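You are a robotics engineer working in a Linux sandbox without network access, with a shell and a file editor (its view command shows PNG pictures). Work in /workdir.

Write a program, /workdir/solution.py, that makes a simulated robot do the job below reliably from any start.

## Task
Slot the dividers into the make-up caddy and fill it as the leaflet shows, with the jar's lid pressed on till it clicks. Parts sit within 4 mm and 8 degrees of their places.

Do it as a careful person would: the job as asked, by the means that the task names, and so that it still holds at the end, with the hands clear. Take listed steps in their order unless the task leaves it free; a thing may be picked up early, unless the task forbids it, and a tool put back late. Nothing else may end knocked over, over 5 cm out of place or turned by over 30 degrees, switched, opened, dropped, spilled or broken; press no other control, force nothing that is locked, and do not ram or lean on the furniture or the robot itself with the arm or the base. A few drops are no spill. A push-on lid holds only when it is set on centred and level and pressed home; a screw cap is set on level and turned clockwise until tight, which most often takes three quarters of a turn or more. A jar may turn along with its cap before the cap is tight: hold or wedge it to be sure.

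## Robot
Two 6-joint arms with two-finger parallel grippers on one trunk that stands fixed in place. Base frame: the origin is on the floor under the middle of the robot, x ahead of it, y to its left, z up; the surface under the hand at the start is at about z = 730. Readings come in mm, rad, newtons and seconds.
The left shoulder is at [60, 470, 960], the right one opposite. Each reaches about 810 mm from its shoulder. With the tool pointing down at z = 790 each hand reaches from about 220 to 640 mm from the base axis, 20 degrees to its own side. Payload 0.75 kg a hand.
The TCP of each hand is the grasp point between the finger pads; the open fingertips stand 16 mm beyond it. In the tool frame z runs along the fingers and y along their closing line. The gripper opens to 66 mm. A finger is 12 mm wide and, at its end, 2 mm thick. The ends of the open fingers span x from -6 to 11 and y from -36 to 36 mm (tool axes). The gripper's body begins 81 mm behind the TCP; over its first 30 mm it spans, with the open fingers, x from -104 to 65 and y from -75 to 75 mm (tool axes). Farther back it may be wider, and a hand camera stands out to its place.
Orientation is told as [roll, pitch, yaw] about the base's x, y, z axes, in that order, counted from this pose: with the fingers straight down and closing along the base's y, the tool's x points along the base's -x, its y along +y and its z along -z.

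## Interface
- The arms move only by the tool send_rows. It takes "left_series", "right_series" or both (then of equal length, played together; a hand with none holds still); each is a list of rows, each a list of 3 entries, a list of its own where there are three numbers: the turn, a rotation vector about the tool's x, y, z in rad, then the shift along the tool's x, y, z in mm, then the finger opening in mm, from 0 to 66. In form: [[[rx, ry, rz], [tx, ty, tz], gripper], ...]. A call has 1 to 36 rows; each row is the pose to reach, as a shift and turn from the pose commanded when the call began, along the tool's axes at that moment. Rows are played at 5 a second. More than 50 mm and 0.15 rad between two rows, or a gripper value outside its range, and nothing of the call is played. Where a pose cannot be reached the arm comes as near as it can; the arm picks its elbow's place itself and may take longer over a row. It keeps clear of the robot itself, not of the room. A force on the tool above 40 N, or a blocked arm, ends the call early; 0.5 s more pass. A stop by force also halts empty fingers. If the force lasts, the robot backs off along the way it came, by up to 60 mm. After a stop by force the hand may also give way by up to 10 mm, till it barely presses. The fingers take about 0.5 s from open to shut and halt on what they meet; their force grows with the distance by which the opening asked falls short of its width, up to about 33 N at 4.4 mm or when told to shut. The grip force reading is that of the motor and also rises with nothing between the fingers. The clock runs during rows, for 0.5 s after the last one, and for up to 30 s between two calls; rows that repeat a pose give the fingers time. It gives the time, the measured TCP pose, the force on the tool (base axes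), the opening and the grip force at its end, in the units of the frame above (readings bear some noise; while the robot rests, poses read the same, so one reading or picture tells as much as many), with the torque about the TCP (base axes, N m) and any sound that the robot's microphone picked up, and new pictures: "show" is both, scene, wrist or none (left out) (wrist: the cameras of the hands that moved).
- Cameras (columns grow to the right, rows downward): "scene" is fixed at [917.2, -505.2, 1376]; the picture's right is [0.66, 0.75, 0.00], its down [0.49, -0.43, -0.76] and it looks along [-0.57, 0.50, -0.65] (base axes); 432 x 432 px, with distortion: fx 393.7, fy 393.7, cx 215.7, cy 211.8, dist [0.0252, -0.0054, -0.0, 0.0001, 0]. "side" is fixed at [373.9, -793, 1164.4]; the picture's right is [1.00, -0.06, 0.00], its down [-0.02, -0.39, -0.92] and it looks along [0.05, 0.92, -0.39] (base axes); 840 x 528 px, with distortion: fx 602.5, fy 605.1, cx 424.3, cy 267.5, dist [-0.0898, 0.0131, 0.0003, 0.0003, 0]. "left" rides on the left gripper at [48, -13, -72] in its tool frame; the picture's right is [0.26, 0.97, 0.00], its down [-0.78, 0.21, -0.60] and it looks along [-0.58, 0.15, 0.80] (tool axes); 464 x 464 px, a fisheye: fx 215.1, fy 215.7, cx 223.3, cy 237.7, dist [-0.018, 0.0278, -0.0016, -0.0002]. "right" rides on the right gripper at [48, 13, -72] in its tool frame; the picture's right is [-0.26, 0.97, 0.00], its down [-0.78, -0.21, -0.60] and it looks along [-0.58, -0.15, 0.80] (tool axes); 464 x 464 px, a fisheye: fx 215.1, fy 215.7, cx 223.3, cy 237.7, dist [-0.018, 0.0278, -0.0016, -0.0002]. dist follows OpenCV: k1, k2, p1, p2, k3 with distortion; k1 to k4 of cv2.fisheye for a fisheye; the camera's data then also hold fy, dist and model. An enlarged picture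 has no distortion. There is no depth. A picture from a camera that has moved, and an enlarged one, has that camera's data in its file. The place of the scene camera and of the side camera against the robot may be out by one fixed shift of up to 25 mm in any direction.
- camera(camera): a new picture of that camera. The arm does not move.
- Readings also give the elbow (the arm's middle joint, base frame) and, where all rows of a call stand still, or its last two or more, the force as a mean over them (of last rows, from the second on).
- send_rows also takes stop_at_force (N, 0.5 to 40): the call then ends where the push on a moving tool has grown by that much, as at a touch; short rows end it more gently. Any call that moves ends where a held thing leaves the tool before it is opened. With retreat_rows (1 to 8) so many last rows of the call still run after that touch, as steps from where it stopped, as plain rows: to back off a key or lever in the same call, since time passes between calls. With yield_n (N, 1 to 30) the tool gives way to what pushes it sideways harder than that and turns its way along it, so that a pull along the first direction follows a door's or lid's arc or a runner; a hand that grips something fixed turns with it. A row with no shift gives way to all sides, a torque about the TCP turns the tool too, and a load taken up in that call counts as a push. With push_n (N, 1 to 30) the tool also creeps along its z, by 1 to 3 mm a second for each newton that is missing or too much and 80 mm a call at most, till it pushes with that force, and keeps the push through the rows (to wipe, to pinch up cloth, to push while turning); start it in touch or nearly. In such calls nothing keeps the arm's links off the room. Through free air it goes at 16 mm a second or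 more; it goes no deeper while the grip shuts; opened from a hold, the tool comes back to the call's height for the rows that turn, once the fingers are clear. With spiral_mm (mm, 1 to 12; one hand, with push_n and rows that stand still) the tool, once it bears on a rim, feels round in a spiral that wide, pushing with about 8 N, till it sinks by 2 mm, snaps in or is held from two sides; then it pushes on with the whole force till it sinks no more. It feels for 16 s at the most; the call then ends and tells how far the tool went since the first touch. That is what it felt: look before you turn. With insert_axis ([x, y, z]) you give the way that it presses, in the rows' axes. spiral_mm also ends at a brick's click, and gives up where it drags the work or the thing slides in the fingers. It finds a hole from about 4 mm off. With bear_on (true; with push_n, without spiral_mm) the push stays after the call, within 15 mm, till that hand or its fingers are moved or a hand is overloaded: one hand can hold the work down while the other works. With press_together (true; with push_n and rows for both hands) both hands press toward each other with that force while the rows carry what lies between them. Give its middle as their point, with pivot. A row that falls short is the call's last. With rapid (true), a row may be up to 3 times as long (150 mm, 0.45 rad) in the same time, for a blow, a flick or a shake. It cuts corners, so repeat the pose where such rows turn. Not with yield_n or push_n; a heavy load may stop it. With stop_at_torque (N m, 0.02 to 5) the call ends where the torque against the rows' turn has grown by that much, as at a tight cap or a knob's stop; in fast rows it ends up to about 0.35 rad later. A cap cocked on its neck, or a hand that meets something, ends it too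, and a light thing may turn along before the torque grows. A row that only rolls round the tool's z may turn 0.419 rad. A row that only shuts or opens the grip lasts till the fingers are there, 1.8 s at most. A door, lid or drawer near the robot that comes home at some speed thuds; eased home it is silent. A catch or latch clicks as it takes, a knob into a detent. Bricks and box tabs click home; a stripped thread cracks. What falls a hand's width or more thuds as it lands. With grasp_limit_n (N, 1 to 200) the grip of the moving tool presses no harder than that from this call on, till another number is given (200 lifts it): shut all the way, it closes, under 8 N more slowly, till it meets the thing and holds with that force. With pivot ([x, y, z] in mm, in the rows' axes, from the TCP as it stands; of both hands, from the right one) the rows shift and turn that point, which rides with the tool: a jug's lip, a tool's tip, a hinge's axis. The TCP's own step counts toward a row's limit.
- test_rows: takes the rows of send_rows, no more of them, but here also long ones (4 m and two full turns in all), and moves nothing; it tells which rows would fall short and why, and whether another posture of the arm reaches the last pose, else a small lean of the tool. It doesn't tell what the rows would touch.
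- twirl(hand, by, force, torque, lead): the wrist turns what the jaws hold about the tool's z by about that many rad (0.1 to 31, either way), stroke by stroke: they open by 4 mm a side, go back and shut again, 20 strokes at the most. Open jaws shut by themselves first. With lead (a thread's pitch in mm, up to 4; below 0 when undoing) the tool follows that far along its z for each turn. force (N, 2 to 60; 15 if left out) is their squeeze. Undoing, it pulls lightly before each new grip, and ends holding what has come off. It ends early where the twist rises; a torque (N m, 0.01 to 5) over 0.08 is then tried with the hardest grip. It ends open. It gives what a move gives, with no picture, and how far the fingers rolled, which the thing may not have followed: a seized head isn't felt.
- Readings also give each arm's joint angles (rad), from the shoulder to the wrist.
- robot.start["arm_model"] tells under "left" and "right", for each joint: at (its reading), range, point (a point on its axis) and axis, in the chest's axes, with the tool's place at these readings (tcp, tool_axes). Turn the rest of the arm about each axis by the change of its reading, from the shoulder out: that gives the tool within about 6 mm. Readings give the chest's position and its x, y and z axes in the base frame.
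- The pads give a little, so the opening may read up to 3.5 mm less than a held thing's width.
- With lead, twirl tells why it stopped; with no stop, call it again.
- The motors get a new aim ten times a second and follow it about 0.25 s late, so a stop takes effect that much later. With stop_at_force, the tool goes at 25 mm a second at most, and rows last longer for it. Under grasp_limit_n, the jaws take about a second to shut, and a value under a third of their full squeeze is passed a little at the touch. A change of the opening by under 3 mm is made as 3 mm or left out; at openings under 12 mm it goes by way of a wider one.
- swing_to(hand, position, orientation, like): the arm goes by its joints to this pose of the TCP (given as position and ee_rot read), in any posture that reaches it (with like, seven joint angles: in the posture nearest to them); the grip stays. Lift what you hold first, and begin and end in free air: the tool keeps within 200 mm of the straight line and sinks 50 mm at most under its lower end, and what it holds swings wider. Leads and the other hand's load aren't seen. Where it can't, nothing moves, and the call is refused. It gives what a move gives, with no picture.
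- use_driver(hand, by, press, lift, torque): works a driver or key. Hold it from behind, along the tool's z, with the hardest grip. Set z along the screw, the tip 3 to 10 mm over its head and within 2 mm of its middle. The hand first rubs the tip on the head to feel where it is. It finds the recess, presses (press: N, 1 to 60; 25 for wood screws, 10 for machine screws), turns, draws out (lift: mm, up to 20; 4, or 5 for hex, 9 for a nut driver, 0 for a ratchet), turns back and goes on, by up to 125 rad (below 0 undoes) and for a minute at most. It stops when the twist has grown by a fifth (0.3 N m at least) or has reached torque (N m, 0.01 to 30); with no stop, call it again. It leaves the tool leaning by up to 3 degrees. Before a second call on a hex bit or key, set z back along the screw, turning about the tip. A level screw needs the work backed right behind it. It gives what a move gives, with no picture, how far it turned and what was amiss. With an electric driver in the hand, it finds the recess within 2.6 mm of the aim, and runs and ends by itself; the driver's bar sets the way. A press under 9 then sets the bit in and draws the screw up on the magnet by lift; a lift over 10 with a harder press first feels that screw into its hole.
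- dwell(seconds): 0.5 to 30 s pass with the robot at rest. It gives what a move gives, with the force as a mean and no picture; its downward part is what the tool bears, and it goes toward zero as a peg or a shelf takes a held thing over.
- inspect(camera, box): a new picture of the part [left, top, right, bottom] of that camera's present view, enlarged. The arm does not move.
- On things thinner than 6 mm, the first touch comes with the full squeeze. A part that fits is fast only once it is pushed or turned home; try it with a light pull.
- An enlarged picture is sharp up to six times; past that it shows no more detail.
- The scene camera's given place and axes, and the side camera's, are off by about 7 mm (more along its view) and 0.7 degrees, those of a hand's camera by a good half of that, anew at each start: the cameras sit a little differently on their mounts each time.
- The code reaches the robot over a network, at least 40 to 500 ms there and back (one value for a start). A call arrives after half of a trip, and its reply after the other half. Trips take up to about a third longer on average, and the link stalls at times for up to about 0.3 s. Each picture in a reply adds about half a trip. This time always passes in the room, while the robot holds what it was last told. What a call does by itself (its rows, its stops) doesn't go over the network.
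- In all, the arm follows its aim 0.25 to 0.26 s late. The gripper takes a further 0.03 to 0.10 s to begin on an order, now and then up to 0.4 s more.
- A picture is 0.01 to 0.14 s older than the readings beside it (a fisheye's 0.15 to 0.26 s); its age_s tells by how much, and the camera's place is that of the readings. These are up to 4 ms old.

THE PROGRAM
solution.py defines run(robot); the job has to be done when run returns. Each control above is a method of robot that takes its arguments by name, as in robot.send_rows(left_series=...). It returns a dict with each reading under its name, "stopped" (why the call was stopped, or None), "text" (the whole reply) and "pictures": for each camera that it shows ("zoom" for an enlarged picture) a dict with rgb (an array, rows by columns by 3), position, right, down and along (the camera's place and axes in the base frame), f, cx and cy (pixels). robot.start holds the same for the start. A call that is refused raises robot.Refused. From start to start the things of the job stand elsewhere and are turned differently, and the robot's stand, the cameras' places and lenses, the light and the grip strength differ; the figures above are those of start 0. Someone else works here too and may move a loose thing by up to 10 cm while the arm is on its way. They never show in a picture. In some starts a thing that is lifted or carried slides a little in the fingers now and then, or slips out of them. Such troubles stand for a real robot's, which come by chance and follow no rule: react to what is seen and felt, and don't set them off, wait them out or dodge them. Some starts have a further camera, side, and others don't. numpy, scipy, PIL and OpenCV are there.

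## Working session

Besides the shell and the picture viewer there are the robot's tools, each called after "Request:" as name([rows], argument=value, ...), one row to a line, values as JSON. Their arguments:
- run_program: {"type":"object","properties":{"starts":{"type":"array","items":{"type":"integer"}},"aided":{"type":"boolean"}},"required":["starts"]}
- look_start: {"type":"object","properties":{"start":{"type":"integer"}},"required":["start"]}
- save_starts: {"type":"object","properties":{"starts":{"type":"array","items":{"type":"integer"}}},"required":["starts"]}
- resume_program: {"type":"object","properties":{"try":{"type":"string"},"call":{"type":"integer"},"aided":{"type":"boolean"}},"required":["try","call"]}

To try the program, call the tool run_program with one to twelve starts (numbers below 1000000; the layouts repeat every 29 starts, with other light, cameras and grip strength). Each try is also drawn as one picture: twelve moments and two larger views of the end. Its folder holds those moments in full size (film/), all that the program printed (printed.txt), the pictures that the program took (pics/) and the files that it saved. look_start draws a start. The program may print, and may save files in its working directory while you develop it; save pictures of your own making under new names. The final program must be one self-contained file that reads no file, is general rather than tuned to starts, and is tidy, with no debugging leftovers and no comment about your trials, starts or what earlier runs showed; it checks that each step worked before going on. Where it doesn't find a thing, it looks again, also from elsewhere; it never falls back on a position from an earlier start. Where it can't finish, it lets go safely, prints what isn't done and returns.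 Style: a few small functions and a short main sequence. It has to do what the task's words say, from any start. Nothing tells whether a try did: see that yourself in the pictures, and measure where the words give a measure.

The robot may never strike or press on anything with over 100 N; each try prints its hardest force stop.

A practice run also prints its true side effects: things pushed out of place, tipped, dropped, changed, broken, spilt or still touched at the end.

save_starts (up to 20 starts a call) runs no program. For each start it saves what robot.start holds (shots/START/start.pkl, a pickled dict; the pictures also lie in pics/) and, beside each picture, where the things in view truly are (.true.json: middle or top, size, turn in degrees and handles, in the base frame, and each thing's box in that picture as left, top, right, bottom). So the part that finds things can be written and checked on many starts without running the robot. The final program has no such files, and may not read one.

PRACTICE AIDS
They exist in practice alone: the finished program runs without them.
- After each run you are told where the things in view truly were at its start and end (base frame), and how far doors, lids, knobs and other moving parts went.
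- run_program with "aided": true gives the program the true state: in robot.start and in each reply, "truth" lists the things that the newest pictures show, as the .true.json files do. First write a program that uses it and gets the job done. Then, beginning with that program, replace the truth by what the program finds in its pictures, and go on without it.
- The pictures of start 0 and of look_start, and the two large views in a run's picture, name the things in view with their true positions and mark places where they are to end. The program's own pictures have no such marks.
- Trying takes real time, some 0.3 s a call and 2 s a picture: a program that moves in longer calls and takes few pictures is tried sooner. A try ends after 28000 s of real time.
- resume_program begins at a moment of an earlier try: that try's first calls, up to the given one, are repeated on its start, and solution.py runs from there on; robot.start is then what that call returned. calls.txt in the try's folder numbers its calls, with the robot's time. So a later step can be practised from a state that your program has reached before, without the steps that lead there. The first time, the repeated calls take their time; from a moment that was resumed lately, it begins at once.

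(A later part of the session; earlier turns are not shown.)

```bash
cd /workdir; cat src/c_*.py src/d_*.py
```

```text
# ---------------------------------------------------------------- fitting shapes to pictures

TONES = np.array([[0.2, 0.35, 0.1], [0.8, -0.8, 0.0], [0.4, 0.4, -0.8]], np.float32)
Match = namedtuple("Match", "share count cov")


def shaded(colours, normals):
    return colours * (0.62 + 0.38 * normals[..., 2:])


def brightened(rgb):
    gain = 225 / max(np.percentile(rgb[::4, ::4], 99), 10)
    return rgb if gain < 1.2 else cv2.bilateralFilter(cv2.convertScaleAbs(rgb, alpha=gain), 7, 9 * gain, 2)


class View:
    """A picture, its lens, the camera's believed pose, and the things that ride in the camera's frame."""

    def __init__(self, picture, at, cov, riders=()):
        self.rgb, self.pose, self.cov, self.riders = brightened(picture["rgb"]), at, cov, riders
        self.focal = np.array([picture["f"], picture.get("fy", picture["f"])])
        self.middle = np.array([picture["cx"], picture["cy"]]) - 0.5
        self.fisheye = picture.get("model") == "fisheye"
        self.angles = np.linspace(0, 1.45, 3000)
        self.radii = np.tan(self.angles)
        if self.fisheye:
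            self.radii = self.angles * np.polyval([*picture["dist"][::-1], 1], self.angles ** 2)

    def project(self, points):
        local = (points - self.pose[:3, 3]) @ self.pose[:3, :3]
        off = np.hypot(local[..., 0], local[..., 1]) + 1e-9
        radius = np.interp(np.arctan2(off, local[..., 2]), self.angles, self.radii)
        return self.middle + self.focal * local[..., :2] * (radius / off)[..., None]

    def rays(self, pixels):
        flat = (pixels - self.middle) / self.focal
        angle = np.interp(norm(flat, axis=-1, keepdims=True), self.radii, self.angles)
        return np.concatenate([unit(flat) * np.sin(angle), np.cos(angle)], -1) @ self.pose[:3, :3].T

    def shows(self, pixels, margin=4):
        size = np.array(self.rgb.shape[1::-1])
        inside = ((pixels > margin) & (pixels < size - 1 - margin)).all(-1)
        return inside & (norm(pixels - self.middle, axis=-1) < 1.12 * self.focal[0] - margin) if self.fisheye else inside

    def sample(self, image, pixels):
        return cv2.remap(image, pixels.astype(np.float32), None, cv2.INTER_LINEAR, borderMode=cv2.BORDER_REPLICATE)

    def expect(self, things, pixels):
        """The depth, shaded colour and solid that each pixel should show."""
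        things = things + [rider.moved(self.pose @ rider.pose) for rider in self.riders]
        depth, colours, normals, which = trace(things, self.pose[:3, 3], self.rays(pixels.reshape(-1, 2)))
        return depth, shaded(colours, normals), which


class Edges:
    """The edges that some things should show in a view, and the picture's contrast across each."""

    def __init__(self, view, things, others, reach):
        eye, pieces = view.pose[:3, 3], []
        for index, thing in enumerate(things):
            local_eye = apply(inverse(thing.pose), eye)
            step = max(5 * norm(local_eye - thing.middle) / view.focal[0], thing.radius / 25)
            for solid in thing.solids:
                local, tangents = solid.outline(local_eye, step)
                pieces.append((local, apply(thing.pose, local), tangents @ thing.pose[:3, :3].T,
                               np.full(len(local), index), np.full(len(local), id(solid))))
        local, points, tangents, owner, solid = (np.concatenate(part) for part in zip(*pieces))
        pixels = view.project(points)
        across = unit(view.project(points + 0.2 * tangents) - pixels)[:, ::-1] * (1, -1)
        keep = np.flatnonzero(view.shows(pixels))
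        probes = pixels[keep] + np.array([0, -0.8, 0.8])[:, None, None] * across[keep]
        depth, colour, which = view.expect(things + others, probes)
        colour, which = colour.reshape(3, -1, 3), which.reshape(3, -1)
        change = (colour[2] - colour[1]) @ TONES.T
        seen = ((depth[:len(keep)] > norm(points[keep] - eye, axis=1) - 1) & (norm(change, axis=1) > 32)
                & (which[1:] == solid[keep]).any(0))
        keep = keep[seen]
        self.view, self.local, self.owner = view, local[keep], owner[keep]
        self.pixels, self.across = pixels[keep], across[keep]
        self.grain = 0.3 * view.focal[0] / norm(points[keep] - eye, axis=1)
        mirrors = [id(solid) for thing in things for solid in thing.solids if solid.colour == SILVER]
        self.find_peaks(unit(change[seen]), np.isin(solid[keep], mirrors), reach)

    def find_peaks(self, expected, mirrored, reach):
        """Finds, across each edge, the colour steps of the expected kind; on bare metal, of any kind."""
        steps = np.arange(-reach - 2, reach + 2.1, 0.5)
        self.places, self.strength = np.zeros((2, len(expected), len(steps) - 6))
        if not len(expected):
            return
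        spots = self.pixels[:, None] + steps[:, None] * self.across[:, None]
        along, image = self.across[:, None, ::-1] * (1, -1), self.view.rgb.astype(np.float32)
        profile = sum(self.view.sample(image, spots + k * along) for k in (-1.2, 0, 1.2)) @ TONES.T / 3
        slope = (profile[:, 4:] + profile[:, 3:-1] - profile[:, 1:-3] - profile[:, :-4]) / 2
        size = norm(slope, axis=2)
        alike = np.where(mirrored[:, None], 0.7, np.einsum("nsc,nc->ns", unit(slope), expected)[:, 1:-1])
        before, here, after = size[:, :-2], size[:, 1:-1], size[:, 2:]
        peak = (here > before) & (here >= after) & (here > 7) & (alike > 0.1) & self.view.shows(spots[:, 3:-3], 2)
        self.places = steps[3:-3] + 0.25 * peak * (after - before) / np.maximum(2 * here - before - after, 1e-6)
        self.strength = peak * (0.3 + 0.7 * alike) * here / (here + 25)

    def match(self, things, blur):
        """The edges' world points, how many pixels each is off its best peak, and that peak's weight."""
        poses = np.array([thing.pose for thing in things])[self.owner]
        points = np.einsum("nij,nj->ni", poses[:, :3, :3], self.local) + poses[:, :3, 3]
        misses = self.places - ((self.view.project(points) - self.pixels) * self.across).sum(1)[:, None]
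        weights = self.strength * np.exp(-0.5 * (misses / np.hypot(blur, self.grain)[:, None]) ** 2)
        best = np.arange(len(points)), weights.argmax(1)
        return points, misses[best], weights[best]

    def equations(self, things, blur):
        """How each edge's miss changes with its thing's pose and with the camera's."""
        points, misses, weights = self.match(things, blur)
        moved = self.view.project(points[:, None] + 0.1 * np.eye(3)) - self.view.project(points)[:, None]
        slope = 10 * np.einsum("nkc,nc->nk", moved, self.across)
        origins = np.array([thing.pose[:3, 3] for thing in things])[self.owner]
        by_thing = np.hstack([slope, np.cross(points - origins, slope)])
        by_camera = -np.hstack([slope, np.cross(points - self.view.pose[:3, 3], slope)])
        return by_thing, by_camera, misses, weights


def fit(views, things, others, blurs=(6, 2.5, 1.2)):
    """Moves cameras and things, within their covariances, till the edges agree with the pictures.

    Returns for each of them the share of its edges that were found, their number, and its new covariance.
    """
    bodies = things + views
    believed, size = [body.pose for body in bodies], 6 * len(bodies)
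    prior = np.zeros((size, size))
    for i, body in enumerate(bodies):
        prior[6 * i:6 * i + 6, 6 * i:6 * i + 6] = inverse(body.cov)
    for blur in blurs:
        all_edges = [Edges(view, things, others, np.ceil(2.5 * blur)) for view in views]
        for shrink in (1, 0.85, 0.7, 0.6):
            info = prior.copy()
            pull = prior @ np.concatenate([offset(body.pose, at) for body, at in zip(bodies, believed)])
            for i, edges in enumerate(all_edges):
                by_thing, by_camera, misses, weights = edges.equations(things, blur * shrink)
                rows = np.zeros((len(misses), len(bodies), 6))
                rows[np.arange(len(misses)), edges.owner], rows[:, len(things) + i] = by_thing, by_camera
                rows, weights = rows.reshape(-1, size), weights / np.hypot(blur * shrink, edges.grain) ** 2
                info += rows.T @ (rows * weights[:, None])
                pull += rows.T @ (weights * misses)
            for body, step in zip(bodies, np.linalg.solve(info, pull).reshape(-1, 6)):
                body.pose = nudged(body.pose, step)
    found = np.concatenate([edges.match(things, 0.9)[2] > 0.12 for edges in all_edges])
    owners = np.vstack([vector(edges.owner, len(things) + i) for i, edges in enumerate(all_edges)])
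    own, cov = [found[(owners == i).any(1)] for i in range(len(bodies))], inverse(info)
    return {body: Match(own[i].sum() / (len(own[i]) + 1), len(own[i]), cov[6 * i:6 * i + 6, 6 * i:6 * i + 6])
            for i, body in enumerate(bodies)}


# ---------------------------------------------------------------- searching

BOARD_TOP = 740


def camera_pose(picture):
    axes = np.stack([picture["right"], picture["down"], picture["along"]], 1)
    return pose(Rotation.from_matrix(axes).as_matrix(), picture["position"])


def find_board(pictures):
    """The rough pose of the work board: the rectangle that covers the most purple."""
    cell, half = 5, 130
    xs, ys = np.meshgrid(*[cell * np.arange(-half, half + 1)] * 2)
    floor = np.stack([xs, ys, 0 * xs], -1)
    votes = np.zeros(xs.shape, np.float32)
    centre = shift(450, 0, BOARD_TOP)
    for picture in pictures:
        view = View(picture, camera_pose(picture), None)
        pixels = view.project(apply(centre, floor))
        red, green, blue = view.sample(view.rgb, pixels).astype(float).transpose(2, 0, 1)
        purple = (red + blue > 2.16 * green) & (blue > 1.06 * green) & (red > 0.95 * green) & (green > 50)
        wood = (red > 1.15 * blue) & (green > 1.03 * blue) & (green > 90)
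        votes += view.shows(pixels) * (purple - 0.7 * wood)
    options = []
    for heading in np.arange(-140, -39):
        rotation = cv2.getRotationMatrix2D((half, half), float(heading), 1)
        cover = cv2.blur(cv2.warpAffine(votes, rotation, votes.shape), (720 // cell + 1, 320 // cell + 1),
                         borderType=cv2.BORDER_CONSTANT)
        options.append((cover.max(), centre @ turn(z=heading * DEG) @ shift(*floor.reshape(-1, 3)[cover.argmax()])))
    return max(options, key=lambda option: option[0])[1]


def tint(colours):
    """Colours in a space where shading matters little."""
    red, green, blue = np.moveaxis(np.float32(colours), -1, 0)
    total = red + green + blue + 75
    return 2 * np.stack([np.arcsinh(13 * (red + blue - 2 * green) / total), np.arcsinh(7 * (red - blue) / total),
                         np.log(total)])


def likeness(seen, expected):
    purple, warm, light = seen - tint(expected)
    return -np.log1p((purple ** 2 + warm ** 2 + (np.abs(light) - 0.4).clip(0) ** 2).clip(max=9))


class Evidence:
    """A view set against what the known things alone would show."""

    def __init__(self, view, known):
        self.view, self.columns = view, len(view.rgb) // 2
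        self.pixels = vector(*np.meshgrid(*[2 * np.arange(self.columns)] * 2)).reshape(-1, 2)
        self.depth, expected, _ = view.expect(known, self.pixels)
        self.depth[~view.shows(self.pixels)] = 0
        self.seen = tint(cv2.blur(view.rgb, (3, 3))[::2, ::2].reshape(-1, 3))
        plain = (self.depth > 0) & (expected.sum(1) > 400)
        if plain.any():
            self.seen -= np.median(self.seen[:, plain] - tint(expected[plain]), 1)[:, None]
        self.usual = np.maximum(likeness(self.seen, expected), np.where(self.depth < np.inf, -9, -1))

    def explain(self, thing):
        depth, expected, _ = self.view.expect([thing], self.pixels)
        front = (depth < self.depth + 1) & (depth < np.inf)
        self.depth[front], self.usual[front] = depth[front], likeness(self.seen[:, front], expected[front]).clip(-0.5)

    def index(self, points):
        """The pixel of each point, and whether the point would be in sight."""
        column, row = np.moveaxis((self.view.project(points) / 2 + 0.5).astype(int).clip(0, self.columns - 1), -1, 0)
        index = row * self.columns + column
        return index, self.depth[index] + 3 > norm(points - self.view.pose[:3, 3], axis=-1)


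def support(evidence, thing, poses, count=120, rivals=False):
    """For each pose, how much better the thing would explain the colours. Of rivals, a larger image counts more."""
    points, normals, colours = thing.skin[:, :count]
    points, normals = apply(poses, points), apply(pose(poses[..., :3, :3]), normals)
    gain = weight = 0
    for one in evidence:
        index, visible = one.index(points)
        lines = (one.view.pose[:3, 3] - points) / 350
        shown = visible * np.einsum("...i,...i", normals, lines).clip(0) / (np.einsum("...i,...i", lines, lines) ** 1.5 + 0.1)
        gain += (shown * (likeness(one.seen[:, index], shaded(colours, normals)) - one.usual[index])).mean(-1)
        weight += shown.mean(-1)
    return gain / (0.15 + (np.mean(weight) if rivals else weight))


def suspects(evidence, thing, ground):
    """Rough poses, upright, tilted and lying, where the views show something unexplained; the likeliest first."""
    grid = vector(*np.meshgrid(np.arange(-560, 561, 8), np.arange(-200, 451, 8), (3, thing.middle[2]))).reshape(-1, 2, 3)
    odd = seen = 0
    for one in evidence:
        index, visible = one.index(grid)
        odd, seen = odd + visible * one.usual[index].clip(-1.2), seen + visible
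    places = grid[np.argsort((odd / (seen + 0.7)).min(1))[:int(450 + 5 * thing.radius)], 0]
    places[:, 2] = 1e7 - trace(ground, 1e7 * UP, unit(places - 1e7 * UP))[0].clip(max=1e7 + 10)
    found = []
    for lean, count in ((0, 3), (np.pi / 2, 5))[:1 if thing.name == "leaflet" else 2]:
        poses = turn(z=DICE.uniform(0, 2 * np.pi, (count, len(places)))) @ turn(x=lean) @ shift(*-thing.middle)
        poses = (shift(*places.T) @ shift(z=thing.high[1] if lean else thing.middle[2]) @ poses).reshape(-1, 4, 4)
        scores, middles = support(evidence, thing, poses, 24) + 0.15 * (lean == 0), apply(poses, thing.middle)
        for _ in range(4):
            best = scores.argmax()
            found += [(scores[best] - 0.1 * (lean == 0), poses[best], 0.2)] + [(scores[best], poses[best], 0)] * (lean == 0)
            scores[norm(middles - middles[best], axis=1) < 25] = -9
    return [entry[1:] for entry in sorted(found, key=lambda entry: -entry[0])]


def improve(evidence, thing, wobble, ground):
    """Shakes a resting thing's pose till it explains the colours best."""
    poses = np.array([thing.pose @ shift(*thing.middle)] * 6)
    sizes = np.array([thing.radius / 5, thing.radius / 5, 0, wobble, wobble, 0.4])
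    for scale in 0.75 ** np.arange(6):
        poses = nudged(np.repeat(poses, 12, 0), DICE.normal(0, scale, (72, 6)) * sizes)
        resting = dropped(thing, poses @ shift(*-thing.middle), ground)
        scores = support(evidence, thing, resting, 80 + int(thing.radius), True) - apply(resting, thing.middle)[:, 2] / 80
        poses = poses[np.argsort(-scores)[:6]]
    thing.pose = dropped(thing, poses[0] @ shift(*-thing.middle), ground)


def tilt(at):
    return np.arccos(np.clip(at[2, 2], -1, 1))


def upright(at):
    return pose(at=at[:3, 3]) @ turn(z=np.arctan2(at[1, 0], at[0, 0]))


def refine(views, thing, known):
    """Fits a resting thing to its edges, and returns the share of them that was found."""
    slack, blurs = thing.radius / 8, np.geomspace(3 + thing.radius / 20, 1.2, 4)
    if tilt(thing.pose) > 0.01:
        thing.cov = spread(slack, 8)
        share = fit(views, [thing], known, blurs)[thing].share
        if tilt(thing.pose) > 6 * DEG:
            return share
    thing.pose, thing.cov = dropped(thing, upright(thing.pose), known), spread((slack, slack, 0.05), (0.05, 0.05, 8))
    return fit(views, [thing], known, blurs)[thing].share


def plausible(thing, known):
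    """Whether a thing can rest like that: outside the others, and aslant only on uneven ground."""
    nearby = shift(x=[0, 25, -25, 0, 0], y=[0, 0, 0, 25, -25]) @ thing.pose
    rises = dropped(thing, nearby, known)[:, 2, 3] - thing.pose[2, 3]
    propped = np.ptp(rises) > 3 or abs(np.sin(2 * tilt(thing.pose))) < 0.2
    return propped and tilt(thing.pose) < 2 and rises[0] > -7 and clearance(apply(thing.pose, thing.feelers), known) > -6


def find(evidence, thing, known):
    """The pose where a thing's colours and edges are seen best, and how good that is."""
    best, merit = None, 0
    for at, wobble in suspects(evidence, thing, known)[:7]:
        twin = thing.moved(at)
        nearest = sorted(evidence, key=lambda one: norm(one.view.pose[:3, 3] - at[:3, 3])
                         - 500 * one.index(twin.centre())[1])[:4 + int(thing.radius / 35)]
        improve(nearest, twin, wobble, known)
        share = refine([one.view for one in nearest], twin, known)
        colours = support(evidence, twin, twin.pose)
        if share + 0.15 * colours > merit and colours > -0.1 and plausible(twin, known):
            best, merit = twin.pose, share + 0.15 * colours
            if share > (0.85 if tilt(best) else 0.72):
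                break
    return best, merit


def search(views, things, known):
    """Looks for things anywhere on the table, and settles the clear cases first. Returns those that it found."""
    evidence, found = [Evidence(view, known) for view in views], []
    for need, thing in itertools.product((0.85, 0.7), things):
        at, merit = (None, 0) if thing in found else find(evidence, thing, known + found)
        if merit > need or merit > 0.76 and tilt(at) == 0:
            thing.pose = at
            found.append(thing)
            for one in evidence:
                one.explain(thing)
    return found


def check(views, thing, at, known):
    """How well the views show a thing at a pose."""
    twin = thing.moved(at, spread(0.5, 0.5))
    return fit(views, [twin], known, (2, 1.2))[twin]
```

```bash
cd /workdir; cat src/e_*.py src/f_*.py
```

```text
# ---------------------------------------------------------------- the arms

UPPER_ARM, FOREARM, HAND = (59.55, 0, 300), 300, 199.7
LOWEST, HIGHEST = np.array([-2.6, -1.5, 0.64, -1.9, 0.3, -2.8]), np.array([2.6, 1.15, 2.75, 1.9, 2.05, 2.8])
FRICTION = np.array([2.8, 9, 10, 4.5, 5.3, 3]) / 1e3
DRAG, GIVE = np.array([[0, 21, 0, 0, 0, 0], [0, 4.3, 3.4, 9.5, 8.7, 0]]) / 1e6
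FIRST_DOUBT = block_diag(spread((25, 25, 4), (0.5, 0.5, 3)), np.eye(6) * (2 * DEG) ** 2, spread(1.5, 0.4))
RUN_UP = 0.004
FAST, BRISK, SLOW = 42, 14, 6


class Trouble(Exception):
    """A step did not go as planned."""


def forward(joints):
    """The tool's pose as seen from the shoulder."""
    waist, shoulder, elbow, twist, wrist, roll = np.moveaxis(joints, -1, 0)
    return (turn(z=waist) @ turn(y=shoulder) @ shift(*UPPER_ARM) @ turn(y=elbow) @ turn(z=twist)
            @ shift(z=FOREARM) @ turn(y=wrist) @ turn(z=roll) @ shift(z=HAND))


def backward(tool):
    """The joint angles for a tool pose; where that is out of reach, the arm stays a little bent."""
    x, y, z = np.moveaxis(apply(tool, -HAND * UP), -1, 0)
    upper, kink = norm(UPPER_ARM), np.arctan2(UPPER_ARM[0], UPPER_ARM[2])
    bend = np.arccos(np.clip((x * x + y * y + z * z - upper ** 2 - FOREARM ** 2) / (2 * upper * FOREARM), -1, 0.94))
    slope = np.arctan2(np.hypot(x, y), z) - np.arctan2(FOREARM * np.sin(bend), upper + FOREARM * np.cos(bend))
    rest = turn(y=-slope - bend) @ turn(z=-np.arctan2(y, x)) @ tool
    return vector(np.arctan2(y, x), slope - kink, bend + kink, np.arctan2(rest[..., 1, 2], rest[..., 0, 2]),
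                  np.arccos(rest[..., 2, 2].clip(-1, 1)), np.arctan2(rest[..., 2, 1], -rest[..., 2, 0]))


def lead(joints, trend, push=0):
    """How far the commands must lead the joints, against friction and weight, and to push down with a force."""
    heights = forward(joints + 1e-4 * np.eye(7, 6))[:, 2, 3]
    levers = (heights[:6] - heights[6]) / 1e-4
    return GIVE * (5.7 - push) * levers + trend * (FRICTION + DRAG * np.abs(levers))


def between(start, end, step=15):
    """Poses along the straight way from one pose to another."""
    change = offset(start, end)
    count = int(max(norm(change[:3]), 100 * norm(change[3:])) / step) + 1
    return nudged(start, np.outer(np.arange(1, count + 1) / count, change))


class Arm:
    """One arm in the board's frame, with what the pictures have taught about its errors."""

    def __init__(self, robot, name, base):
        self.robot, self.name, self.side = robot, name, 1 if name == "left" else -1
        self.base, self.shoulder = base, shift(60, 470 * self.side, 960)
        self.errors, self.doubt = np.zeros(18), FIRST_DOUBT
        self.load, self.grip, self.hold, self.opening, self.exit, self.clicked = None, None, pose(), 66, UP, False
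        self.read(robot.start)
        self.aim, self.trend = self.joints, np.zeros(6)
        self.command = self.joints + lead(self.joints, 0) * 0.75
        self.mount = inverse(self.shoulder @ forward(self.joints)) @ camera_pose(robot.start["pictures"][name])
        self.mount[:3, 3] = 48, -13 * self.side, -73.6

    @property
    def outward(self):
        return self.base[:3, 1] * self.side

    def read(self, reply):
        rot = Rotation.from_euler("xyz", reply[self.name + "_ee_rot"]).as_matrix() * (-1, 1, -1)
        self.joints = backward(inverse(self.shoulder) @ pose(rot, reply[self.name + "_position"]))
        self.width, self.force = reply[self.name + "_opening"], reply[self.name + "_force"]
        self.clicked |= "snap" in reply["text"] or "click" in reply["text"]

    def ends(self, errors):
        """The true pose of the shoulder, and the true tool as seen from the nominal one."""
        return nudged(self.base @ self.shoulder, errors[..., :6]), nudged(pose(), errors[..., 12:])

    def tool(self, joints=None, change=0):
        errors = self.errors + change
        shoulder, tip = self.ends(errors)
        return shoulder @ forward((self.joints if joints is None else joints) + errors[..., 6:12]) @ tip

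    def solve(self, tool):
        shoulder, tip = self.ends(self.errors)
        return backward(inverse(shoulder) @ tool @ inverse(tip)) - self.errors[6:12]

    def sensitivity(self, joints):
        """The camera's pose, and how that changes with the arm's errors."""
        cameras = self.tool(joints, 1e-5 * np.eye(19, 18)) @ self.mount
        return cameras[-1], np.array([offset(cameras[-1], camera) for camera in cameras[:-1]]).T / 1e-5

    def view(self, picture, joints):
        camera, slopes = self.sensitivity(joints)
        jaws = Thing("jaws", fingers(self.width) + palm(self.width, self.side)[:2], inverse(self.mount))
        load = [self.load.moved(jaws.pose @ self.hold)] if self.load else []
        return View(picture, camera, slopes @ self.doubt @ slopes.T, [jaws] + load)

    def learn(self, view, cov, joints):
        """Updates the arm's errors from a camera pose that was fitted to a picture."""
        camera, slopes = self.sensitivity(joints)
        gain = self.doubt @ slopes.T @ inverse(view.cov)
        self.errors = self.errors + gain @ offset(camera, view.pose)
        self.doubt = self.doubt - gain @ (view.cov - cov) @ gain.T

    def forget(self, travel):
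        """Lets the doubt grow with the joints' travel."""
        drift = block_diag(spread(0.3, 0.01), np.eye(6) * (0.03 * DEG) ** 2, spread(0.5, 0.12))
        self.doubt = self.doubt + drift * min(0.1 + 2 * travel, 1)

    def find_mount(self, pictures):
        """Finds the camera's place on the gripper from pictures of the open fingers."""
        tips, steps = Thing("fingers", fingers(66), DOWN), []
        rest = Thing("knuckles and backdrop", palm(66, self.side)[:2] + [Drum(900, 50, 900, 60, WHITE)], DOWN)
        tips.cov = spread(1e-3, 1e-3)
        for picture in pictures:
            view = View(picture, DOWN @ self.mount, spread(3, 0.25))
            fit([view], [tips], [rest], (8, 4, 2, 1.2))
            steps.append(offset(self.mount, DOWN @ view.pose))
        self.mount = nudged(self.mount, np.median(steps, 0))

    def send(self, commands):
        steps = [offset(pose(), step) for step in inverse(forward(self.command)) @ forward(commands)]
        rows = [[step[3:].tolist(), step[:3].tolist(), float(self.opening)] for step in steps]
        try:
            reply = self.robot.send_rows(**{self.name + "_series": rows})
        except self.robot.Refused as refusal:
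            raise Trouble(refusal)
        self.command = commands[-1]
        self.read(reply)
        if reply["stopped"]:
            self.command = self.aim = self.joints
            raise Trouble(reply["stopped"])

    def follow(self, path, pace):
        """Goes through joint positions, easing in and out, at up to pace mm a row."""
        commands, costs, self.trend = [self.command], [0], np.zeros(6)
        self.forget(norm(path[-1] - self.aim))
        for joints in path:
            change = offset(forward(self.aim), forward(joints))
            self.trend = (self.trend * (self.trend * (joints - self.aim) > 0) + (joints - self.aim) / RUN_UP).clip(-1, 1)
            commands += [at + lead(at, self.trend) for at in (self.aim, joints)]
            costs += [30 * norm(commands[-2] - commands[-3]), max(norm(change[:3]), 330 * norm(change[3:])) / pace]
            self.aim = joints
        clock = np.cumsum(np.array(costs) + 1e-6)
        ticks = clock[-1] * (1 - np.cos(np.linspace(0, np.pi, int(clock[-1] * np.pi / 2) + 3)[1:])) / 2
        rows = vector(*[np.interp(ticks, clock, angles) for angles in np.transpose(commands)])
        for first in range(0, len(rows), 36):
            self.send(rows[first:first + 36])

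    def line(self, target, pace):
        self.follow(self.solve(between(self.tool(self.aim), target)), pace)

    def settle(self, gain=1.0):
        """Notes how far the free arm has come to rest off its aim, so that the next move makes up for it."""
        self.command = self.command + gain * (self.joints - self.aim)

    def approach(self, target, out, play):
        """Comes to a pose against a direction, and again till the readings are within play of it."""
        goal, probe = self.solve(target), self.hold[:3, 3] if self.load else np.zeros(3)
        for attempt in range(4):
            *way, before = self.solve(between(self.tool(self.aim), shift(*8 * out) @ target))
            self.follow([*way, before - RUN_UP * np.sign(goal - before), goal], BRISK)
            self.settle(1 / (1.3 + attempt / 2))
            miss = apply(self.tool(), probe) - apply(target, probe)
            if norm(miss - 0.6 * out * (miss @ out)) < play:
                return

    def push(self, force):
        self.send(np.linspace(self.command, self.aim + lead(self.aim, self.trend, force), 4)[1:])

    def set_jaws(self, opening):
        self.opening = opening
        self.send(np.array([self.command] * 3))

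    def grips(self):
        return -4.5 < self.width - self.grip.width < 3 and self.width > 2

    def snap(self):
        """A picture, taken once the arm has come to rest."""
        time.sleep(0.3)
        return self.robot.camera(camera=self.name)["pictures"][self.name]

    def zoom(self, points):
        """An enlarged picture of some points."""
        view = self.view(self.robot.start["pictures"][self.name], self.joints)
        pixels = view.project(points)
        half = np.clip(np.ptp(pixels, axis=0).max() / 2 + 20, 40, 130)
        middle = ((pixels.min(0) + pixels.max(0)) / 2).clip(half + 20, len(view.rgb) - half - 20)
        frame = np.r_[middle - half, middle + half].astype(int).tolist()
        return self.robot.inspect(camera=self.name, box=frame)["pictures"]["zoom"]

    def over(self, point):
        """The joint angles that hold the tool straight down at a point, or as near to it as the arm reaches."""
        x, y, _ = point - apply(self.base, self.shoulder[:3, 3])
        return self.solve(shift(*point) @ turn(z=(np.arctan2(y, x) + np.pi / 2) / 2) @ DOWN)

    def body(self):
        return Thing("hand", fingers(self.width) + palm(self.width, self.side), self.tool())


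# ---------------------------------------------------------------- planning

HARD = 9
PADS = np.array([3, 0, 10])
LEANS = np.r_[-140:-70:15, -72:73:8, 80:141:15] * DEG
PROFILE = Thing("hand", [plate(solid.corners[:, ::2], (-9, 9), BLACK) for solid in fingers(0)[1:] + palm(0, 1)[1:]])
Grip = namedtuple("Grip", "x z width opening")

GRIPS = {
    "short divider": [Grip(x, 22, 5, 20) for x in (-16, 16, -44, 44)],
    "handle divider": [Grip(x, z, 6, 24) for x, z in ((0, 87), (-38, 82), (38, 82))],
    "cotton pad jar": [Grip(0, z, 54, 66) for z in (44, 14)],
    "toner bottle": [Grip(0, 106, 26, 42), Grip(0, 72, 54, 66), Grip(0, 35, 54, 66)],
    "brush stand": [Grip(0, z, 56, 66) for z in (45, 14)],
    "jar lid": [Grip(0, 22, 18, 34), Grip(0, 9, 56, 66)],
    "blusher brush": [Grip(0, z, 12, 40) for z in (68, 86, 46, 20)],
    "cold cream jar": [Grip(0, z, 55, 66) for z in (46, 14)],
    "cologne bottle": [Grip(0, 70, 26, 40), Grip(0, 35, 52, 66), Grip(0, 16, 52, 66)],
    "lipstick holder": [Grip(0, z, 58, 66) for z in (44, 14)],
    "gold lipstick": [Grip(0, z, 20, 30) for z in (53, 59, 35, 16)],
}


def spins(name):
    """The turns about its own axis that leave a part's shape the same."""
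    count = {"short divider": 2, "handle divider": 2, "lipstick holder": 4}.get(name, 24)
    return turn(z=np.arange(count) * 2 * np.pi / count)


@cache
def hand_feelers(width, opening, side):
    """Points on the open hand, and on its fingers when shut to a width."""
    return np.vstack([Thing("hand", [solid]).feelers for solid in fingers(width) + fingers(opening) + palm(opening, side)])


@cache
def grasps(name):
    """All grips and leans in which the hand fits round a part, with the tool's pose on the part."""
    found = []
    for grip in GRIPS[name]:
        tools = shift(grip.x, 0, grip.z) @ turn(y=np.pi - LEANS) @ shift(*-PADS)
        gaps = clearance(apply(tools, hand_feelers(grip.width + 4, grip.opening, 1)), [Thing(name, SHAPES[name])])
        found += [(grip, lean, tool) for lean, tool, gap in zip(LEANS, tools, gaps) if gap > 0.5]
    grips, leans, tools = zip(*found)
    return grips, np.array(leans), np.array(tools)


def crowding(gap):
    return np.where(gap > -0.7, 3 / np.maximum(gap, 0.5) + 12 * (0.5 - gap).clip(0), np.inf)


def strain(arm, tools):
    """How near tool poses are to full stretch and to the joints' limits; inf beyond them."""
    joints = arm.solve(tools)
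    room = np.minimum(joints - LOWEST, HIGHEST - joints).min(-1)
    costs = 0.2 / (np.abs(room) + 0.15) + 0.1 * (joints[..., 3::2] ** 2).sum(-1) + 0.6 / joints[..., 2] ** 4
    return np.where(room > 0, costs, np.inf)


def effort(arm, tools, grip, out, obstacles):
    """How awkward it is to come to tool poses against a direction; inf where it cannot be done."""
    ways = shift(*np.outer(out, (0, 30, 90)))[:, None] @ tools
    costs = strain(arm, ways).max(0)
    costs[(tools[:, :3, 2] @ out > -0.25) | (np.abs(tools[:, :3, 1] @ out) > 0.55)] = np.inf
    sound = costs < np.inf
    if sound.any():
        points = apply(ways[:2, sound], hand_feelers(grip.width, grip.opening, arm.side))
        costs[sound] += crowding(clearance(points, obstacles).min(0))
    return costs


def passing(giver, takers):
    """How awkward it is for two hands, in these poses on a part, to hold it at once."""
    points = np.unique(PROFILE.feelers * (1, 0, 1), axis=0)
    return 3 + 4 * crowding(clearance(apply(inverse(giver) @ takers, points), [PROFILE]) - 4)


@cache
def handovers(name):
    tools = grasps(name)[2]
    return np.array([passing(tool, turn(z=[0, np.pi])[:, None] @ tools).min(0) for tool in tools])


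def free_spots(part, obstacles):
    """Poses on the mat where a part can be stood for a while."""
    poses = shift(*np.mgrid[-320:321:20, -120:121:20].reshape(2, -1))
    standing = [thing for thing in obstacles if thing.name not in ("table", "board")]
    room = clearance(apply(poses, np.outer((8, 25, 60), UP)), standing, 70.0) - part.high[0]
    room -= norm(poses[:, :2, 3] - (0, -100), axis=1) / 10
    spots = []
    while len(spots) < 4 and room.max() > 0 and part.name in STABLE:
        spots.append(poses[room.argmax()])
        room[norm(poses[:, :2, 3] - spots[-1][:2, 3], axis=1) < 70] = 0
    return [spot @ turn(z=angle * DEG) for spot in spots for angle in ((0, 30, 60) if "holder" in part.name else (0,))]


def meeting(arms, tools):
    """A pose in the air where both hands, in these poses on a part, get at it from their own sides."""
    poses = arms[0].base @ shift(400, 0, BOARD_TOP + 240) @ pose(Rotation.random(3000, DICE).as_matrix())
    poses = poses @ shift(*-tools[0][:3, 3])
    costs = 0
    for arm, tool in zip(arms, tools):
        pointing = (inverse(arm.base) @ poses @ tool)[:, :3, 2]
        costs += strain(arm, poses @ tool) + pointing @ (0, 3 * arm.side, 1)
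    return poses[costs.argmin()]


class Step(namedtuple("Step", "part base seat stops play force", defaults=((0,), 3, 3))):
    """A part's seat on a base; the heights above it of the rim and of further checks; the play; the push home."""

    def goal(self, height=0):
        return shift(z=height) @ self.base.pose @ self.seat


class Route:
    """The easiest way for a step's part: straight to its seat, or changing grip on the mat or in the air."""

    def __init__(self, arms, step, obstacles):
        self.arms, self.step, self.part, self.obstacles = arms, step, step.part, obstacles
        self.grips, leans, self.tools = grasps(self.part.name)
        self.spins, self.spots = spins(self.part.name), None
        unhandy = ((leans - 25 * DEG) / (45 * DEG)) ** 2 + [
            0.2 * GRIPS[self.part.name].index(grip) + (grip.x / 25) ** 2 for grip in self.grips]
        self.to_go = {arm: self.efforts(arm, step.goal()).min(1) + unhandy for arm in arms}

    def efforts(self, arm, at, out=UP, extra=()):
        """The effort of holding the part at a pose, by grasp and spin."""
        costs = []
        for grip in dict.fromkeys(self.grips):
            tools = at @ self.spins @ self.tools[[one is grip for one in self.grips], None]
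            costs.append(effort(arm, tools.reshape(-1, 4, 4), grip, out, [*self.obstacles, *extra]))
        return np.concatenate(costs).reshape(-1, len(self.spins))

    def add_detours(self):
        poses = free_spots(self.part, self.obstacles)
        tables = [{arm: self.efforts(arm, at).min(1) for arm in self.arms} for at in poses]
        for arm, other in [self.arms, self.arms[::-1]] * 3:
            onward = [3 + min((table[taker] + self.to_go[taker]).min() for taker in self.arms) for table in tables]
            by_air = (handovers(self.part.name) + self.to_go[other]).min(1)
            self.to_go[arm] = np.min([self.to_go[arm], by_air] + [table[arm] + rest for table, rest in zip(tables, onward)], 0)
        self.spots = list(zip(poses, onward))

    def choose(self, offers):
        """The cheapest offer. Detours are weighed only if the straight way is hard."""
        best = min(offers(), key=lambda offer: offer[0])
        if self.spots is None and best[0] > 6:
            self.add_detours()
            return self.choose(offers)
        return best

    def grasp(self, giver=None):
        """The cost, arm, grip, tool pose on the part and way out for taking it, from a giver if there is one."""
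        def offers():
            for arm in [arm for arm in self.arms if arm is not giver]:
                out, extra = (arm.outward, [giver.body()]) if giver else (UP, [])
                costs = self.efforts(arm, self.part.pose, out, extra) + self.to_go[arm][:, None]
                index, spin = np.unravel_index(costs.argmin(), costs.shape)
                yield costs.min(), arm, self.grips[index], self.spins[spin] @ self.tools[index], out
        return self.choose(offers)

    def next_stop(self, arm, other, toll):
        """The cost, kind and pose of the next stop for the part in an arm's hand. A detour costs a toll."""
        held = inverse(arm.hold)

        def offers():
            for at, onward in [(self.step.goal(), 0)] + [(at, rest + toll) for at, rest in self.spots or ()]:
                costs = effort(arm, at @ self.spins @ held, arm.grip, UP, self.obstacles)
                yield costs.min() + onward, "spot" if onward else "goal", at @ self.spins[costs.argmin()]
            if self.spots is not None:
                takers = turn(z=np.arctan2(-held[0, 1], held[1, 1]) + [0, np.pi])[:, None] @ self.tools
                costs = passing(held, takers) + self.to_go[other]
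                yield costs.min() + toll, "air", meeting((arm, other), (held, takers.reshape(-1, 4, 4)[costs.argmin()]))
        return self.choose(offers)


def rehearse(things, steps):
    """Twins of things, standing as they will after some steps."""
    scene = {thing: thing.moved(thing.pose) for thing in things}
    for step in steps:
        scene[step.part].pose = scene[step.base].pose @ step.seat
    return scene


def difficulty(arms, things, steps):
    """The cost of the last of some steps, once the others are done."""
    scene, last = rehearse(things, steps[:-1]), steps[-1]
    return Route(arms, last._replace(part=scene.pop(last.part), base=scene[last.base]), [*scene.values()]).grasp()[0]


def clearing(arms, things, board, steps):
    """Steps that first stand aside the parts that would be hard to get at, or in the way, when their turn comes."""
    asides = []
    for count, step in enumerate(steps, 1):
        cost = difficulty(arms, things, asides + steps[:count])
        near = sorted((later.part for later in steps[count:]), key=lambda part: norm(part.centre() - step.part.centre()))
        for part in [step.part, *near[:2], step.part]:
            if cost < HARD or any(aside.part is part for aside in asides):
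                continue
            for spot in free_spots(part, [*rehearse(things, asides).values()])[:1]:
                trial = asides + [Step(part, board, spot)]
                first, then = difficulty(arms, things, trial), difficulty(arms, things, trial + steps[:count])
                if first < np.inf and first + then <= cost:
                    asides, cost = trial, then
    return asides
```

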